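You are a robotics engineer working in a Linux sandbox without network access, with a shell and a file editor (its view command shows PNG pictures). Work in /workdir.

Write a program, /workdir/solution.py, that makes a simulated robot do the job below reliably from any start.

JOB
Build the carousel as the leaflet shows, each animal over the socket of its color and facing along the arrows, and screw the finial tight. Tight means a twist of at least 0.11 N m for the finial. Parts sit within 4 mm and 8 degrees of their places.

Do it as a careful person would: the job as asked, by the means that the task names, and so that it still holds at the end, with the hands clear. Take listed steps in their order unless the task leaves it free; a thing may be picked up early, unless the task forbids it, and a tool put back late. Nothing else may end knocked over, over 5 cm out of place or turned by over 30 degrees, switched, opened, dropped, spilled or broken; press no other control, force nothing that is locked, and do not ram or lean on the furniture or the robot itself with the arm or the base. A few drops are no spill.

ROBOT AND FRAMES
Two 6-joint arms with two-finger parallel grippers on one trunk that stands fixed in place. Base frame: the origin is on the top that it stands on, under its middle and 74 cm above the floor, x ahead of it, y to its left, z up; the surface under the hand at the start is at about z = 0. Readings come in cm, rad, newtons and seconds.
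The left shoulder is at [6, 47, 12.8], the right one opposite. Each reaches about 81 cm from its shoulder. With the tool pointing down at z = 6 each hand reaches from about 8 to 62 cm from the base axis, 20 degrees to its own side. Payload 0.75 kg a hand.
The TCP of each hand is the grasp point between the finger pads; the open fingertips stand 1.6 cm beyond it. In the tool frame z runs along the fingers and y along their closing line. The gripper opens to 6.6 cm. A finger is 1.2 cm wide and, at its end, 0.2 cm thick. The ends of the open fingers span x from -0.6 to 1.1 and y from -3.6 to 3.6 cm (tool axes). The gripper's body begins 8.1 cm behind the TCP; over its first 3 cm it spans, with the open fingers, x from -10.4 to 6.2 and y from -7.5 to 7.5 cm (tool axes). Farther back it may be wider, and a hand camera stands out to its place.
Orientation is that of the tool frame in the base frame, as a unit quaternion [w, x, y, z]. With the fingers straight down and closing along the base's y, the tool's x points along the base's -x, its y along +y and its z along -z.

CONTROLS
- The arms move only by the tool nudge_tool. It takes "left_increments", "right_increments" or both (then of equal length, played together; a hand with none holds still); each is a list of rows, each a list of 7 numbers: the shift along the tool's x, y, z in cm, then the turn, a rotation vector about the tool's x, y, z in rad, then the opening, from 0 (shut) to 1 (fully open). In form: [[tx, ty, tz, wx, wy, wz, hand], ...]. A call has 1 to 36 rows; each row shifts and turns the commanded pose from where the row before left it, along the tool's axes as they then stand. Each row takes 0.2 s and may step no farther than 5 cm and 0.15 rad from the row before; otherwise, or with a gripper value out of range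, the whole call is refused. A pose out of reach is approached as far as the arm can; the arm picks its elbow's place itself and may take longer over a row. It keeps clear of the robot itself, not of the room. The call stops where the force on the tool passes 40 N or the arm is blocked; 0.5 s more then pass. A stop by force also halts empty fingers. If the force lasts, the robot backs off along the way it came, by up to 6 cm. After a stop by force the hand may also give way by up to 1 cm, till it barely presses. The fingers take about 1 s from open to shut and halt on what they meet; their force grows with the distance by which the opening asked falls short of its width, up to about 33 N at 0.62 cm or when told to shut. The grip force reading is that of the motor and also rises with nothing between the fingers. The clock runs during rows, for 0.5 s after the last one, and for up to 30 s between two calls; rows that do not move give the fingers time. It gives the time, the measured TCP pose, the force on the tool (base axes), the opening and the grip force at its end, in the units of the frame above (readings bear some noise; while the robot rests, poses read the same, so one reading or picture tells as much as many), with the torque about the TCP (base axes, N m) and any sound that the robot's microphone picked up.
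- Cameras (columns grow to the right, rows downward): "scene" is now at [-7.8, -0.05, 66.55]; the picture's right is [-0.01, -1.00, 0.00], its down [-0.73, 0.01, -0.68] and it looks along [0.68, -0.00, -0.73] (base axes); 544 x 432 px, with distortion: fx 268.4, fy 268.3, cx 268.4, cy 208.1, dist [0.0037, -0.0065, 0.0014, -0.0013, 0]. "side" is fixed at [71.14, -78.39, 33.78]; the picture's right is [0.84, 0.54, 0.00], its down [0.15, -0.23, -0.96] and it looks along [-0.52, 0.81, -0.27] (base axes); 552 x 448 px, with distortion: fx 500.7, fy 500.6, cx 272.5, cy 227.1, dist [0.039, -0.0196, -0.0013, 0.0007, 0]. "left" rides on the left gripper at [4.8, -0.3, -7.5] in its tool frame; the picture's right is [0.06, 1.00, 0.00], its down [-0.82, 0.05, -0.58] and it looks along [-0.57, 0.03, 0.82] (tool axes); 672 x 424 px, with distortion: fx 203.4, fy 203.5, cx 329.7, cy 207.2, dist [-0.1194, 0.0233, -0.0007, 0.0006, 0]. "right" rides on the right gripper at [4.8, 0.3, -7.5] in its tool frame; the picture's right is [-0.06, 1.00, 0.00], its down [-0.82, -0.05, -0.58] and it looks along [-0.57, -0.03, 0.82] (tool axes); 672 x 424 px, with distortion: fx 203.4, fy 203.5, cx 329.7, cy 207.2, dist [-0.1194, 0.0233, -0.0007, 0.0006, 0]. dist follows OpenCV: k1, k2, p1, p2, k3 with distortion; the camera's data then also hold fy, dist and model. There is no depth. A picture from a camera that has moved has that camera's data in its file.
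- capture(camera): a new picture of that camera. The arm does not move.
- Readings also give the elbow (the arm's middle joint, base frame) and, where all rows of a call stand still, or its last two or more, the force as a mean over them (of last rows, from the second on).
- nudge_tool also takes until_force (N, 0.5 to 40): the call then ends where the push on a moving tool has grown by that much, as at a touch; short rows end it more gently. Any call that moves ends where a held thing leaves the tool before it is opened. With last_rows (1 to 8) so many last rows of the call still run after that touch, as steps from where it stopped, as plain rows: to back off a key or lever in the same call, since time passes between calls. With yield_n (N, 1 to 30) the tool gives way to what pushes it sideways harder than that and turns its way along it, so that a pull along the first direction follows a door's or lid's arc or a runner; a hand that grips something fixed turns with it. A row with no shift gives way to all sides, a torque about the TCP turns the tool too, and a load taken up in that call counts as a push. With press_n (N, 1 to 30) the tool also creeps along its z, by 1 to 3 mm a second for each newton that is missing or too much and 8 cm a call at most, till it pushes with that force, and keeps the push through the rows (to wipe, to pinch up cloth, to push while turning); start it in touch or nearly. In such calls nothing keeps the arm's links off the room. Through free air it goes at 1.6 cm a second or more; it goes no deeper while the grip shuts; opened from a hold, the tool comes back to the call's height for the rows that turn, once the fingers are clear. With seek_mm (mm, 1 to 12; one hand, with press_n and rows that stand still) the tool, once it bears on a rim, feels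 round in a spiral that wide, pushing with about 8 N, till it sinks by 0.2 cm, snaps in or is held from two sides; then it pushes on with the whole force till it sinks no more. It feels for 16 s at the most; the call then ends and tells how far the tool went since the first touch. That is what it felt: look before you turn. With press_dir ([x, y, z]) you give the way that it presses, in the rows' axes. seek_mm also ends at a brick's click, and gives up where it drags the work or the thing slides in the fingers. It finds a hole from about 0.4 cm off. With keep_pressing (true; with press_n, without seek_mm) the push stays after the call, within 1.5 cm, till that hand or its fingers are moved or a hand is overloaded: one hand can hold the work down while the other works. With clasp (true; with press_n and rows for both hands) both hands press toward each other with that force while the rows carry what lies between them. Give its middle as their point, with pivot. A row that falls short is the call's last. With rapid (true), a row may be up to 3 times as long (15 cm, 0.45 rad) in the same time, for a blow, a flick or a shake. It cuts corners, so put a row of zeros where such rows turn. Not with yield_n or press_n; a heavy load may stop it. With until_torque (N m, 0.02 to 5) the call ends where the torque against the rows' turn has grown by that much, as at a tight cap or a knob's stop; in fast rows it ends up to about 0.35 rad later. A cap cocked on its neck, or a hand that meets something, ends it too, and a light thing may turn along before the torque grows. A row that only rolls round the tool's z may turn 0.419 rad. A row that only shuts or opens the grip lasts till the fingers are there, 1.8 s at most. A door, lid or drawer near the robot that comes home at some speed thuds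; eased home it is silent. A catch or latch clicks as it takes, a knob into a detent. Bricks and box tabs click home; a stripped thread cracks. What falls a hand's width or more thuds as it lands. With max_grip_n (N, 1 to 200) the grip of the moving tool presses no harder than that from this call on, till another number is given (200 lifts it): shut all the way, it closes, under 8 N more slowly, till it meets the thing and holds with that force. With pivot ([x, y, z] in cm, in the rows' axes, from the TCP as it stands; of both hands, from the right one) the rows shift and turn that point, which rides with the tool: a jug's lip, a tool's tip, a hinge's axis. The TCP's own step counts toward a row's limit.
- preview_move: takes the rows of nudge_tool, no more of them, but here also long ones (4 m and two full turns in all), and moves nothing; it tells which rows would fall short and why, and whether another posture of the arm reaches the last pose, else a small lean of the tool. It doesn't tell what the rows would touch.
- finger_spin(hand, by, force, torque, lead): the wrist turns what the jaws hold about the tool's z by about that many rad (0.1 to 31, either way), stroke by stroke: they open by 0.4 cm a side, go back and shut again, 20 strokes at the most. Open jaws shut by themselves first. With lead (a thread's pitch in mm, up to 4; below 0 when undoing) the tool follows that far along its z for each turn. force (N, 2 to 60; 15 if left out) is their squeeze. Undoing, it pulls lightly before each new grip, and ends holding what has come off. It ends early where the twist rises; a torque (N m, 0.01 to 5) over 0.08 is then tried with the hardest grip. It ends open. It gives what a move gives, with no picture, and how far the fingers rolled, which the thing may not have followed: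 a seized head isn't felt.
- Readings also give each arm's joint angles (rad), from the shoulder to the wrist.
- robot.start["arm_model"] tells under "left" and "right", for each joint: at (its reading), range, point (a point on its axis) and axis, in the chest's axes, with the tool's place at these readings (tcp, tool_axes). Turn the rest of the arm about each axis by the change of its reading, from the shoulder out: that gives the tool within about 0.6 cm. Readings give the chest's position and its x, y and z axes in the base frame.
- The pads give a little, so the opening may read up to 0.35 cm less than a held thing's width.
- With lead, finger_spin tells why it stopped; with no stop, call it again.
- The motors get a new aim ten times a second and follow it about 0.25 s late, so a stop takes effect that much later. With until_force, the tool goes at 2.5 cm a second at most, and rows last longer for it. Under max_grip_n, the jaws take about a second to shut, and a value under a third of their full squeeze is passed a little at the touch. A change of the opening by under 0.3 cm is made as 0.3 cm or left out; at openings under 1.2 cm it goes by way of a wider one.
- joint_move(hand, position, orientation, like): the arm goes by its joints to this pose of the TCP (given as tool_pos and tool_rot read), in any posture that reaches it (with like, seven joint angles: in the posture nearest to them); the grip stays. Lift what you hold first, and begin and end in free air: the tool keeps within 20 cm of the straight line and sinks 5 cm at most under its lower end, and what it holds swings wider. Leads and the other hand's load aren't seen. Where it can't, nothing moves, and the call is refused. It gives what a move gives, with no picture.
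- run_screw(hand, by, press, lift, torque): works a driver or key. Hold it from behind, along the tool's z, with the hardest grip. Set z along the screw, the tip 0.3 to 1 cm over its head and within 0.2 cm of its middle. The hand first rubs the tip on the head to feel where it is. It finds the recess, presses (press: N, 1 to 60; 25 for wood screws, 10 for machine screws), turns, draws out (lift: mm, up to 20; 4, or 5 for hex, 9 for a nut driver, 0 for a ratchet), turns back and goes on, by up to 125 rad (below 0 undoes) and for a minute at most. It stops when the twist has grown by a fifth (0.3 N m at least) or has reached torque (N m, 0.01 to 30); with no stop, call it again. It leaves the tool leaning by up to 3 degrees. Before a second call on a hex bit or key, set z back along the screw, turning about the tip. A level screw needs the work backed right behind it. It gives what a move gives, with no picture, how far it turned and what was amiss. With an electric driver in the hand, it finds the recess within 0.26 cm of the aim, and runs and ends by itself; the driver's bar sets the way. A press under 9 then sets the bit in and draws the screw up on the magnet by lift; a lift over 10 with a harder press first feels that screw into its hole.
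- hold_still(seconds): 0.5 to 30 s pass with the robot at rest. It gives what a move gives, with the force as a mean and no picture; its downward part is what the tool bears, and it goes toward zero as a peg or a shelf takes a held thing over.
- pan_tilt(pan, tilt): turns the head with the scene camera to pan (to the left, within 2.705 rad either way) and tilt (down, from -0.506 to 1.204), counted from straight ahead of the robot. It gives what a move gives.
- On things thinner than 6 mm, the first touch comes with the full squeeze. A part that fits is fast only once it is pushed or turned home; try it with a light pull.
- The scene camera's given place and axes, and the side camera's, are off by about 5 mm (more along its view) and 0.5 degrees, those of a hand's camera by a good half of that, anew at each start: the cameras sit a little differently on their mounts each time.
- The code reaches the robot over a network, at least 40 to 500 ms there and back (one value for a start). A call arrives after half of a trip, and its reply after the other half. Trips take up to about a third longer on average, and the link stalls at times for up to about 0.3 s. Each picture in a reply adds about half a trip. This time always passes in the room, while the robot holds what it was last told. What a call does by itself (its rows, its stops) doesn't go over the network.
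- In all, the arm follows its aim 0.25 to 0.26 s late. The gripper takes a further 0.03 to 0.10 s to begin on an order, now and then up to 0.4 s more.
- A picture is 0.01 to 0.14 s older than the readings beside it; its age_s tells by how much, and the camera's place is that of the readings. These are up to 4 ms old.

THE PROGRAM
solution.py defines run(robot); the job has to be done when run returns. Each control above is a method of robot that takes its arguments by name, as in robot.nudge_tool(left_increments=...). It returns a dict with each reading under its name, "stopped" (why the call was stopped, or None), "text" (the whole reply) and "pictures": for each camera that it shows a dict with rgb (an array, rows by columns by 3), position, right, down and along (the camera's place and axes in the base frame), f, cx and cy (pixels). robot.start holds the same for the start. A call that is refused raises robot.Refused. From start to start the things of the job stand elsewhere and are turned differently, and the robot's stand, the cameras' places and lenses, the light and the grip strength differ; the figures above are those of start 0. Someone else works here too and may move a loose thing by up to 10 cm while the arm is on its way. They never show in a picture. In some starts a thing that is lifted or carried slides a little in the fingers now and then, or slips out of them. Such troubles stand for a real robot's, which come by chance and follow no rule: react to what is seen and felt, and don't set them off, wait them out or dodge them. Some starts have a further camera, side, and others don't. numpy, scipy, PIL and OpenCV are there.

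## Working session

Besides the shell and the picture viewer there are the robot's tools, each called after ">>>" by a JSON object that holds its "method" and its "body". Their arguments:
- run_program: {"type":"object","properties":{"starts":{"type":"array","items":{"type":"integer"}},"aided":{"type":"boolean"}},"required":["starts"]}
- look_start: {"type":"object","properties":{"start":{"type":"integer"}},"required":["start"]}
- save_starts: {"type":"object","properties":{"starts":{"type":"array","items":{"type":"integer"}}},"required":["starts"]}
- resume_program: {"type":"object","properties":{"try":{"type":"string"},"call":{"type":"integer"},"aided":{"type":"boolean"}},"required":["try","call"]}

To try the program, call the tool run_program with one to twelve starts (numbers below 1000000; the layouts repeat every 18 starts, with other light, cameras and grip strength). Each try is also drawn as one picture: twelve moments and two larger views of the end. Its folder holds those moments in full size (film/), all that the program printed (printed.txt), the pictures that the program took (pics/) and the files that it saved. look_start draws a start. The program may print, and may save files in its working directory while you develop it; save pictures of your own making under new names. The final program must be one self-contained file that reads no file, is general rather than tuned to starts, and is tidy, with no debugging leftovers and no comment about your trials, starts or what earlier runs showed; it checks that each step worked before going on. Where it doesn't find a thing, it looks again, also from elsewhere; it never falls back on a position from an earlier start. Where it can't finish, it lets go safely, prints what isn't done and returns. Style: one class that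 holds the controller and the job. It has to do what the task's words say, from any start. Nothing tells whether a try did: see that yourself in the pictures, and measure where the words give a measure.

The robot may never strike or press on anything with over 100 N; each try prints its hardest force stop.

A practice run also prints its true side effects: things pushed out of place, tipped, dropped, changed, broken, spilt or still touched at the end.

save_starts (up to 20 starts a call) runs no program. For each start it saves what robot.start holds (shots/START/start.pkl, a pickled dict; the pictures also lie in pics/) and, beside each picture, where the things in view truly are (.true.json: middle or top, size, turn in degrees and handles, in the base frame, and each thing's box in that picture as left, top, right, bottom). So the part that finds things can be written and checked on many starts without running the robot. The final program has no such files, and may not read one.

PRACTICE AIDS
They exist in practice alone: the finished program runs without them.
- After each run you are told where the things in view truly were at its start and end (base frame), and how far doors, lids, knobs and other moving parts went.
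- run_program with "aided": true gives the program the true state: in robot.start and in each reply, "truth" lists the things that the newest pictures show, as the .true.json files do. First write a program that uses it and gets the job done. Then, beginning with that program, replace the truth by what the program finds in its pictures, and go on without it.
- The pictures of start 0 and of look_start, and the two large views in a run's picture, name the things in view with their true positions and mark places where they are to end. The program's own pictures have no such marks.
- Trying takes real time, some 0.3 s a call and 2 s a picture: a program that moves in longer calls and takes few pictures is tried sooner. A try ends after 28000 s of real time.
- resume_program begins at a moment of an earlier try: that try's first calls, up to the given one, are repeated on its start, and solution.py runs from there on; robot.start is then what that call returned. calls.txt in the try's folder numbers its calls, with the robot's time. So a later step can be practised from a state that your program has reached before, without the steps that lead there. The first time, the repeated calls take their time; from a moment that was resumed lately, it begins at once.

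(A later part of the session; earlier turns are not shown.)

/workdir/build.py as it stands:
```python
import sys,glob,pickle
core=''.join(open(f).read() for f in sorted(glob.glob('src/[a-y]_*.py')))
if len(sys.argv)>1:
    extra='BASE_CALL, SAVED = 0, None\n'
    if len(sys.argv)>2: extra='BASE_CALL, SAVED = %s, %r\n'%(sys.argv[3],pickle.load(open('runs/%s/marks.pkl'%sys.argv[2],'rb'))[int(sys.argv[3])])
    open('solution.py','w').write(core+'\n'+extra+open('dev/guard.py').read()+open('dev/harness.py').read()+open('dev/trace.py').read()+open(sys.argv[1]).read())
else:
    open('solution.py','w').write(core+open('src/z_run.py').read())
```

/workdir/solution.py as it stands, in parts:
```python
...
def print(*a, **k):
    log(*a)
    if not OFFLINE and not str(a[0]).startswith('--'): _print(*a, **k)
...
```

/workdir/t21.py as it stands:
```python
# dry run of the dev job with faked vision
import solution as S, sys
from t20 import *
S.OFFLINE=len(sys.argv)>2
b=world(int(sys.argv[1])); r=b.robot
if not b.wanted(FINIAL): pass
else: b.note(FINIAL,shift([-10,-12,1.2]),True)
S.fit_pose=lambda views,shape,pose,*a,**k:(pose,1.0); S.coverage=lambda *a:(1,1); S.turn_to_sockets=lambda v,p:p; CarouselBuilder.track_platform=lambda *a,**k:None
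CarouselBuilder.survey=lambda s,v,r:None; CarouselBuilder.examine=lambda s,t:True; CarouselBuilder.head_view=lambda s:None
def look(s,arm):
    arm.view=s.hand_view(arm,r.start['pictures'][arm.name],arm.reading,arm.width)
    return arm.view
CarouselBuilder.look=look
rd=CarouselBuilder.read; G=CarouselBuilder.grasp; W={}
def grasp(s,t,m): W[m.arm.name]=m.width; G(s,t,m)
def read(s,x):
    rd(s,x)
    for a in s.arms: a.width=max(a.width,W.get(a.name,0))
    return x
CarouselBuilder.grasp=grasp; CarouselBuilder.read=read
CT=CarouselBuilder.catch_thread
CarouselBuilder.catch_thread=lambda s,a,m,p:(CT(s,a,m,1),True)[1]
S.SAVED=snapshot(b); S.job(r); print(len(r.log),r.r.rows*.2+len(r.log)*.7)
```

```bash
cd /workdir && cat src/g_work.py
```

```text
    # ---- handling the parts

    def grasp(self, thing, move):
        """Checks from just above that a part is still where it was, and grips it."""
        arm, shape = move.arm, thing.shape
        self.shunned.append(move.pose @ inverse(move.hold))
        self.travel(arm, self.solve(arm, shift(5 * UP) @ self.shunned[-1])[0], opening=min(WIDEST, move.width + 2 * SLACK))
        view = self.mask(self.look(arm), thing)
        pose, share = best_fit(view, shape, shift(2.2 * NEARBY) @ move.pose, [0.3, 0.3, 0.05, 0.004, 0.004, 0.02], (8, 5, 3, 2, 2))
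        if share < 0.35:
            thing.sure = False
            raise Setback(f"the {shape.name} is no longer where it was")
        tool = pose @ inverse(move.hold)
        way = UP - tool[:3, 1] * tool[2, 1]  # upward, yet midway between the fingers
        height = np.clip(carry(pose, shape.corners)[:, 2].max() + 0.4 - spot_of(tool, FINGER[-1, 0] * UP)[2], 2, 4.5)
        arm.opening = min(WIDEST, move.width + SLACK)
        self.slide(arm, shift(height * way / way[2]) @ tool, speed=2, tolerance=0.2)
        self.slide(arm, tool, tolerance=0.13)
        self.grip(arm, 0)
        if abs(arm.width - move.width) > 0.65 or arm.width < EMPTY:
            self.grip(arm, max(move.width, arm.width) + SLACK)
            thing.sure = False
            raise Setback(f"the fingers have missed the {shape.name}")
        miss = untwist(inverse(self.tool(arm)) @ tool)
        arm.load, arm.hold, arm.held = thing, twist(miss * [1, 0, 1, 0, 1, 0]) @ move.hold, move.width
        arm.share, arm.tries, arm.dabs = 1.0, 0, []

    def pick(self, thing, move):
        self.grasp(thing, move)
        self.rise(move.arm, 5)
        self.feel(move.arm)
        self.shunned.pop()

    def check_load(self, arm):
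        """Opens fingers that have lost their part, since they may have shut on a rod instead."""
        thing = arm.load
        if thing and arm.width < min(1.0, arm.held - 0.55):
            thing.pose, thing.sure, arm.load = shift([*self.tip(arm)[:2], 3.0]), False, None
            self.grip(arm, 2 * SLACK)
            raise Setback(f"the {thing.shape.name} has slipped out of the hand")

    def feel(self, arm):
        """Measures how the part sits in the hand; returns the view, with the part masked."""
        self.check_load(arm)
        shape, view = arm.load.shape, self.look(arm)
        pads, large = view.tool @ shift([0.35, 0, 1]), shape.radius > 5
        slips = [twist([x, 0, z, 0, angle, 0]) for x, z, angle in SLIPS if abs(angle) <= shape.swing]
        guesses = pads @ np.array(slips) @ inverse(pads) @ view.tool @ arm.hold
        reaches = (14, 8, 5, 3, 2, 2) if large else (8, 5, 3, 2, 2)
        if shape is POLE:
            guesses, reaches = [slide_to_ends(view, guesses[0], pads)], (4, 3, 2, 2)
        if shape is PLATFORM:
            guesses = np.array([turn_to_sockets([view], pose) for pose in guesses])
        spread = [0.15, 0.05, 0.1, 0.01 + 0.01 * large, 0.015 if shape is WASHER else 0.04, 0.01 + 0.01 * large]
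        pose, arm.share = best_fit(view, shape, guesses, spread, reaches, pads, enough=min(0.7, 0.85 * arm.share))
        arm.hold = inverse(view.tool) @ pose
        view.free &= ~widen(silhouette(view, shape.pieces, pose), 3)
        return view

    def release(self, arm):
        """Lets go where the hand is, and rises."""
        if arm.load:
            arm.load.pose = self.tool(arm) @ arm.hold
        self.grip(arm, max(arm.held, arm.width) + SLACK)
        arm.load = None
        with suppress(Setback):
            self.rise(arm, 4)

    def put(self, arm, rests=None):
        """Sets the held part down: in a given resting pose, else where it was or wherever there is room."""
        thing, solids, extra = arm.load, self.solids(arm.load, floors=False), [0.0]
        if rests is None:
            rests, extra = self.rests(thing, solids)
            if thing.shape is not POLE and length(thing.pose[:2, 3]) > BASE.radius + 1:
                rests, extra = np.array([*rests, thing.pose]), [*extra, 1.0 + 5 * (lean_of(thing.pose) > 0.1)]
        poses = (rests[:, None] @ twins(thing.shape)).reshape(-1, 4, 4)
        tools = poses @ inverse(arm.hold)
        joints, costs = self.stretch(arm, tools, 5.0)
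        usable = np.isfinite(costs) & (tools[:, 2, 2] < -0.3)
        if not usable.any():
            raise Setback(f"no place to set the {thing.shape.name} down")
        lifts = np.maximum(0, 0.05 - self.clearance(arm, joints, hand_balls(arm.held + SLACK), solids + FLOORS))
        costs += np.repeat(extra, len(twins(thing.shape))) + 4 * tools[:, 2, 1] ** 2 + 20 * lifts
        costs[usable] += np.minimum(self.crowding(arm, joints[usable], np.full(usable.sum(), arm.held), solids), 20)
        best = np.where(usable, costs, np.inf).argmin()
        rest = shift(lifts[best] * UP) @ poses[best]
        self.travel(arm, self.solve(arm, shift(5 * UP) @ rest @ inverse(arm.hold))[0])
        self.feel(arm)
        tool = rest @ inverse(arm.hold)
        with suppress(Setback):
            self.slide(arm, shift(UP) @ tool, tolerance=0.3)
            self.glide(arm, self.line(arm, shift(-0.15 * UP) @ tool), speed=0.5, free=False)
        self.release(arm)
        thing.pose = poses[best]
        self.examine(thing)

    # ---- threading a part

    def lookout(self, arm, entry, mouth):
        """Joint angles near a tool pose from which the mouth shows past the held part and the fingers."""
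        view, solids = arm.view, self.solids(arm.load)
        hand = view.pose @ inverse(arm.mount)
        free = ~widen(silhouette(view, finger_pieces(arm.width), hand) | silhouette(view, arm.load.shape.pieces, hand @ arm.hold), 6)
        spans, angles = np.array(list(product(np.arange(0, 16, 0.5), np.arange(-180, 180, 20) * DEG))).T
        steps = spot_of(turn(Z, heading(entry[:3, 0]) + angles), (1, 0, 0)) * spans[:, None]
        tools = shift(steps + 1.3 * UP) @ entry
        joints, room = self.solve(arm, tools)
        shown = read_mask(free, pixels(view, carry(inverse(tools @ arm.mount), lathe([(0.9, 0)], mouth, 8)))).all(1)
        usable = shown & (room > 0.02) & (np.abs(joints - self.solve(arm, entry)[0]).max(1) < 0.7)
        costs = spans[usable] + 5 * np.maximum(0, 1.5 - self.clearance(arm, joints[usable], self.bulk(arm), solids))
        for k in np.flatnonzero(usable)[costs.argsort(kind="stable")]:
            way = self.line(arm, shift(1.3 * UP) @ entry, tools[k], joints[k])
            ray = mouth + np.linspace(0.25, 0.9, 12)[:, None] * (spot_of(tools[k], arm.mount[:3, 3]) - mouth)
            if self.clearance(arm, np.vstack([joints[k], way]), self.bulk(arm), solids).min() > 0.5 and distance(solids, ray).min() > 0.5:
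                return joints[k]
        return self.solve(arm, shift(1.3 * UP) @ entry)[0]

    def sight_mouth(self, view, station):
        """Where the top of the mast, of a pole or of a socket is, as seen in a view, and how well it shows."""
        if station.shape is FINIAL:
            shape, pose = RING, self.seated(RING).pose
        elif station.socket is None:
            shape, pose = MAST_TIP if station.shape in (CANOPY, RING) else MAST, np.eye(4)
        elif station.shape is POLE:
            shape, pose = SOCKETS[station.socket], shift(station.mouth - SOCKET_TOP * UP)
        else:
            shape, pose = POLE, shift(station.mouth - POLE.height * UP)
        if shape is not RING:
            view.free &= silhouette(view, [lathe([(1.7, -0.6), (1.7, 0)], station.mouth)], np.eye(4))
        guesses = shift(3.3 * NEARBY) @ pose
        found, share = best_fit(view, shape, guesses, [0.3, 0.3, 0.1 if shape is RING else 1e-3, 1e-4, 1e-4, 1e-4], enough=0.85)
        return station.mouth + found[:3, 3] - pose[:3, 3], share

    def tip(self, arm, joints=None):
        """The lower end of the held part's bore."""
        return spot_of(self.tool(arm, joints), arm.hold[:3, 3])

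    def slopes(self, arm):
        """How the held part's lower end moves with each joint."""
        return (self.tip(arm, arm.joints + 1e-4 * np.eye(6)) - self.tip(arm)).T / 1e-4

    def center(self, arm, mouth):
        """Uses the wrist, which moves finest, to bring the part where the shoulder alone will lower it onto the mouth."""
        for _ in range(4):
            slopes = self.slopes(arm)[:, [1, 3, 4]]
            change = np.clip(np.linalg.lstsq(slopes, mouth - self.tip(arm), rcond=1e-3)[0][1:], -0.08, 0.08)
            if length(slopes[:2, 1:] @ change) < 0.05:
                break
            moving = np.r_[0, 0, 0, np.abs(slopes[:2, 1:] * change).max(0) > 0.025, 0]
            goal = arm.joints + moving * np.r_[0, 0, 0, change, 0]
            self.glide(arm, [goal + moving * np.r_[0, 0, 0, 0.012 * np.sign(slopes[2, 1:]), 0], goal], speed=0.3)

    def nod(self, arm, heights, free):
        """Brings the part's lower end to one height after the other, by the shoulder alone."""
        changes = (np.array(heights) - self.tip(arm)[2]) / self.slopes(arm)[2, 1]
        self.glide(arm, arm.joints + np.outer(changes, np.eye(6)[1]), speed=0.3, free=free)

    def dab(self, arm, mouth):
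        """Lowers the part where the mouth most likely is, judging by its sighting and by the dabs so far."""
        odds = (1 + (length(AROUND) / 0.2) ** 2) ** -2
        for spot, partway in arm.dabs:
            near = np.exp(-(length((mouth + AROUND - spot)[..., :2]) / 0.13) ** 2)
            odds *= (0.02 + near ** 0.4) * (1 - 0.6 * near ** 3) if partway else 1 - 0.85 * near
        self.center(arm, mouth + AROUND.reshape(-1, 3)[cv2.GaussianBlur(odds, (0, 0), 2).argmax()])
        self.nod(arm, [mouth[2] - 0.6], free=False)
        inside = max([mouth[2] - 0.3, *(spot[2] - 0.42 for spot, _ in arm.dabs)])
        arm.dabs.append((self.tip(arm), self.tip(arm)[2] < inside))

    def enter(self, arm, mouth, count):
        """Dabs the part at the mouth until it goes in."""
        width, hold, share = arm.width, arm.hold, arm.share
        for _ in range(count):
            self.dab(arm, mouth)
            if arm.dabs[-1][1]:
                self.nod(arm, [mouth[2] - 1.15], free=False)
                if self.tip(arm)[2] < mouth[2] - 0.85:
                    self.feel(arm)
                    way, lean = self.tip(arm) - mouth, lean_of(self.tool(arm) @ arm.hold)
                    tipped = length(arm.hold[:3, 3] - hold[:3, 3]) > (0.15 if arm.load.shape is WASHER else 0.42)
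                    if way[2] < -0.7 and length(way[:2]) < 0.7 and lean < 12 * DEG and abs(arm.width - width) < 0.2 and not tipped:
                        return True
                    arm.dabs.pop()
                    arm.hold, arm.share = hold, share  # a rod in the bore may have misled the measurement
                    return False
            self.nod(arm, self.tip(arm)[2] + np.array([1.1, 0.6]), free=True)
        return False

    def catch_thread(self, arm, mouth, count):
        """Sets the finial on the mast and gives it a first turn, until it holds against a light pull."""
        start = self.tool(arm)
        for _ in range(count):
            self.dab(arm, mouth)
            axis, doubtful = shift(self.tip(arm)), self.tip(arm)[2] > mouth[2] + 0.4
            turns = turn(Z, np.linspace(0, -FIRST_TURN, 9)[1:])
            self.glide(arm, self.solve(arm, axis @ turns @ inverse(axis) @ shift(-0.2 * UP) @ self.tool(arm))[0], free=False)
            height = self.tip(arm)[2]
            self.nod(arm, [height + 0.9], free=False)
            rise = self.tip(arm)[2] - height
            if rise < 0.35 and (doubtful or rise > 0.15):
                self.nod(arm, [height + 1.5], free=False)
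            if self.tip(arm)[2] < height + 0.35:
                return True
            self.slide(arm, shift(0.5 * UP) @ start)
            self.slide(arm, start, tolerance=0.2)
        return False

    def best_entry(self, arm, station, hold, width, thing):
        """The best seat for a held part, the tool's pose at the mouth, and how deep the hand can follow; or None."""
        entries = shift(station.depth * UP) @ station.seats @ inverse(hold)
        costs, depths = self.lowering_costs(arm, station, entries, np.full(len(entries), width), self.solids(thing, floors=False))
        best = (costs + station.costs).argmin()
        return (best, entries[best], depths[best]) if np.isfinite(costs[best]) else None

    def sight_mast(self, thing, station, move):
        """Sights the mast with the empty hand from where it will thread a part that hides the mast."""
        arm = move.arm
        entry = self.best_entry(arm, station, move.hold, move.width, thing)[1]
        self.travel(arm, self.solve(arm, shift(UP) @ entry)[0], margin=1.5, opening=WIDEST)
        mouth, share = self.sight_mouth(self.look(arm), station)
        arm.mast = mouth if share > 0.4 else station.mouth

    def insert(self, arm, shape, socket):
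        """Threads the held part, lowers it and lets go."""
        thing, station = arm.load, self.station(shape, socket)
        choice = self.best_entry(arm, station, arm.hold, arm.held, thing)
        if choice is None or arm.tries >= (1 if shape is FINIAL else len(DABS)):
            return self.put(arm)
        (best, planned, depth), mouth = choice, arm.mast
        count, arm.tries = DABS[arm.tries], arm.tries + 1
        if shape.radius > 5:
            self.travel(arm, self.solve(arm, shift(2.5 * UP) @ planned)[0], margin=1.5)
        else:
            self.travel(arm, self.lookout(arm, planned, station.mouth), margin=1.5)
        view = self.feel(arm)
        if socket:
            self.track_platform(view)
            station = self.station(shape, socket)
        if length(untwist(inverse(planned) @ station.seats[best] @ inverse(arm.hold))[3:]) > 10 * DEG:
            return None
        if shape.radius < 5:
            mouth, share = self.sight_mouth(view, station)
            if share < 0.25 and socket and shape is not POLE:
                return self.verify(self.seated(POLE, socket))
        entry = shift(mouth - station.seats[best, :3, 3]) @ station.seats[best]
        self.slide(arm, shift(1.3 * UP) @ entry @ inverse(arm.hold), tolerance=0.3)
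        self.feel(arm)
        self.slide(arm, shift(0.7 * UP) @ entry @ inverse(arm.hold), tolerance=0.2)
        if not (self.catch_thread if shape is FINIAL else self.enter)(arm, mouth, count):
            raise Setback(f"the {shape.name} does not go in")
        if shape is not FINIAL:
            drift = (station.mouth - mouth) * (socket is not None and shape is not POLE) * depth / (POLE.height - 1.4)
            with suppress(Setback):
                self.glide(arm, self.line(arm, shift(drift - (depth - 0.05) * UP) @ entry @ inverse(arm.hold)), speed=0.8, free=False)
        self.release(arm)
        thing.pose, thing.seated, thing.socket = entry if shape is FINIAL else station.seats[best], True, socket
        return self.verify(thing, self.look(arm))

    # ---- checking and mending

    def verify(self, thing, *views):
        """Checks that a part sits in its place, looking from further sides if need be."""
        shape = thing.shape
        for view in chain(views, self.views_of(thing, 2)):
            if thing.socket or shape is PLATFORM:
                self.track_platform(view)
            pose, share = fit_pose([self.mask(view, thing)], shape, thing.pose, [0.2, 0.2, 0.3, 0.02, 0.02, 0.15])
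            visible, painted = coverage(view, shape, pose)
            if share > 0.45 and visible > 0.2 and painted > 0.45 and sits(shape, pose, thing.pose):
                return
        for other in self.things:
            if other is thing or shape is POLE and other.seated and other.socket == thing.socket:
                other.seated = other.sure = False
        self.examine(thing)
        raise Setback(f"the {shape.name} does not show in its place")

    def adjust(self, thing, station):
        """Accepts a part that is found on its rod; if it is stuck or turned there, sets it right first."""
        shape, seat = thing.shape, station.seats[0]
        if shape is PLATFORM or shape is FINIAL:
            seat = shift([0, 0, thing.pose[2, 3] if shape is FINIAL else seat[2, 3]]) @ turn(Z, heading(thing.pose[:3, 0]))
        amiss = not sits(shape, thing.pose, seat)
        if amiss:
            self.straighten(thing, shift(max(0, misplacement(shape, thing.pose, seat)[1] - 1.5) * UP) @ seat)
        thing.pose, thing.seated, thing.socket = seat, True, station.socket
        if amiss:
            self.verify(thing)

    def straighten(self, thing, goal):
        """Grips a part and moves it along and about its rod to a pose."""
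        shape, holds, solids = thing.shape, holds_of(thing.shape.name), self.solids(thing, floors=False)
        costs, turned = map(np.array, zip(*(self.rest_costs(arm, shape, np.array([thing.pose, goal]), solids) for arm in self.arms)))
        side, hold = np.unravel_index(costs.sum(1).argmin(), costs[:, 0].shape)
        if np.isinf(costs[side, :, hold].sum()):
            raise Setback(f"no way to reach the {shape.name}")
        arm, pose = self.arms[side], thing.pose @ twins(shape)[turned[side, 0, hold]]
        self.grasp(thing, SimpleNamespace(arm=arm, hold=holds.poses[hold], width=holds.widths[hold], pose=pose))
        with suppress(Setback):
            self.feel(arm)
            now, goals = self.tool(arm) @ arm.hold, goal @ twins(shape)
            goal = goals[np.sum(goals[:, :3, :3] * now[:3, :3], (1, 2)).argmax()]
            goal[:2, 3] = now[:2, 3]
            self.glide(arm, self.line(arm, goal @ inverse(arm.hold)), speed=0.5, free=False)
        self.release(arm)

    # ---- screwing the finial down

    def strokes(self):
        """The arm, and the tool's attitudes along the longest stroke that turns the finial down."""
        options = []
        for arm, tilt in product(self.arms, (15, 22, 30)):
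            attitudes = aim(self.bearing(arm, (0, 0)) + np.linspace(55, -55, 12) * DEG, tilt * DEG, 0) @ shift([-0.35, 0, -1])
            usable = self.stretch(arm, shift((MAST_TOP + 0.4) * UP) @ attitudes, 3.5)[1] < STRAINED
            options.append((usable.sum() - tilt / 3 - arm.parked, arm, attitudes[usable]))
        return max(options, key=lambda option: (len(option[2]) > 3, option[0]))[1:]

    def sight_finial(self, arm):
        """Measures where the finial is; returns the gap between it and the ring."""
        view, finial, ring = self.look(arm), self.seated(FINIAL), self.seated(RING)
        pose, score = best_fit(view, FINIAL, shift(np.outer((0, -0.4, 0.4), UP)) @ finial.pose, [0.3, 0.3, 0.2, 1e-3, 1e-3, 1e-3], enough=0.5)
        if score < 0.35:
            self.rise(arm, 4)
            self.verify(finial)
            raise Setback("the finial does not show well")
        finial.pose = pose
        view.free &= ~widen(silhouette(view, FINIAL.pieces, pose), 3)
        under = fit_pose([view], RING, shift([*pose[:2, 3], ring.pose[2, 3]]), [0.04, 0.04, 0.3, 1e-3, 1e-3, 1e-3])[0]
        return pose[2, 3] - under[2, 3] - RING.height

    def stroke(self, arm, attitudes, **options):
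        """Grips the finial, turns it and goes back with open fingers; tells whether its twist has stopped the hand."""
        tools, opening, stopped = shift(self.seated(FINIAL).pose[:3, 3] + 1.4 * UP) @ attitudes, arm.opening, False
        path = self.solve(arm, tools)[0]
        self.slide(arm, tools[0], tolerance=0.12)
        self.grip(arm, 0, max_grip_n=20)
        try:
            self.glide(arm, self.solve(arm, shift(-0.2 * UP) @ tools[1:])[0], speed=1.5, free=False, **options)
        except Setback as stop:
            stopped = "torque" in str(stop)
        self.grip(arm, opening, max_grip_n=200)
        self.glide(arm, path[np.abs(path[:, 5] - arm.joints[5]).argmin()::-1], speed=2)
        return stopped

    def tighten(self):
        """Turns the finial down on the ring until its twist has stopped the hand twice.

        The hand springs back after such a stop, so a short plain stroke comes last; the light grip limits its twist.
        """
        (arm, attitudes), stops = self.strokes(), 0
        above = shift(self.seated(FINIAL).pose[:3, 3] + 3.9 * UP) @ attitudes[0]
        self.travel(arm, self.solve(arm, above)[0], margin=1.0, opening=FINIAL.grips[0][0] + SLACK)
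        for _ in range(500 // len(attitudes)):
            self.sight_finial(arm)
            if stops == 2:
                self.stroke(arm, attitudes[:4])
                break
            stops = stops + 1 if self.stroke(arm, attitudes, until_torque=TWIST) else 0
        gap = self.sight_finial(arm)
        self.rise(arm, 4)
        if stops < 2 or gap > 0.35:
            raise Setback("the finial is not tight on the ring")
        self.tight = True

    # ---- the job

    def undone(self):
        return [(shape, socket) for shape, socket in STEPS
                if not any(thing.seated and thing.shape is shape and thing.socket == socket for thing in self.things)]

    def advance(self, shape, socket):
        """Takes the part of a step one move nearer to its place."""
        for arm in self.arms:
            if arm.load:
                self.check_load(arm)
                return self.insert(arm, shape, socket) if arm.load.shape is shape else self.put(arm)
        if shape is CANOPY:
            for thing in self.things:
                if thing.seated and not thing.shape.rounded:
                    self.verify(thing)
        station = self.station(shape, socket)
        thing = self.find(station)
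        aside, above, _ = misplacement(shape, thing.pose, station.seats[0])
        if aside < 0.9 and -0.6 < above < station.depth + 0.4 and abs(thing.pose[2, 2]) > (0.99 if shape is FINIAL else 0.9):
            return self.adjust(thing, station)
        move = self.plan(thing, station)
        if shape.radius > 5 and move.rest is None:
            self.sight_mast(thing, station, move)
        self.pick(thing, move)
        return None if move.rest is None else self.put(move.arm, move.rest[None])

    def attempt(self, action, *arguments):
        """Runs an action; after a setback, draws the hands back a little. Tells whether it went through."""
        try:
            action(*arguments)
            return True
        except (Setback, self.robot.Refused) as setback:
            print("Setback:", setback)
        for arm in self.arms:
            with suppress(Setback, self.robot.Refused):
                if arm.load:
                    self.grip(arm, 0)
                    self.check_load(arm)
            with suppress(Setback, self.robot.Refused):
                if not arm.parked:
                    self.rise(arm, 2.5)
        return False

    def build(self):
        """Works through the leaflet's steps, with a limited number of moves for each."""
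        moves = Counter()
        if not any(self.attempt(self.prepare) for _ in range(3)):
            return
        while not self.tight and max(moves.values(), default=0) < MOVES:
            if steps := self.undone():
                shape, socket = steps[0]
                moves[shape.name, socket] += 1
                self.attempt(self.advance, shape, socket)
            else:
                moves["tightening"] += MOVES / 4
                self.attempt(self.tighten)

    def finish(self):
        """Sets down what the hands still hold, clears them away and tells what is not done."""
        for arm in self.arms:
            for action in (self.put, self.put, self.release):
                if arm.load:
                    self.attempt(action, arm)
        for arm in self.arms * 3:
            if not arm.parked:
                self.attempt(self.park, arm)
        for shape, socket in self.undone():
            print(f"Not done: the {shape.name}" + (f" at the {socket} socket" if socket else ""))
        print("The carousel is built, and the finial is tight." if self.tight else "Not done: screwing the finial tight")
```

```bash
cd /workdir && cp -r src src_037 && timeout 200 python3 t21.py 0 | tail -8; python3 build.py && python3 -m pyflakes solution.py 2>&1 | head; python3 -c "import solution; print('ok')"; tail -12 solution.py
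```

```text
Setback: the finial is not tight on the ring
Setback: the finial is not tight on the ring
Setback: the finial is not tight on the ring
Setback: the finial is not tight on the ring
Not done: screwing the finial tight
2167 3752.1000000000004
python3.13: No module named pyflakes
ok
                self.attempt(self.park, arm)
        for shape, socket in self.undone():
            print(f"Not done: the {shape.name}" + (f" at the {socket} socket" if socket else ""))
        print("The carousel is built, and the finial is tight." if self.tight else "Not done: screwing the finial tight")


def run(robot):
    builder = CarouselBuilder(robot)
    try:
        builder.build()
    finally:
        builder.finish()
```

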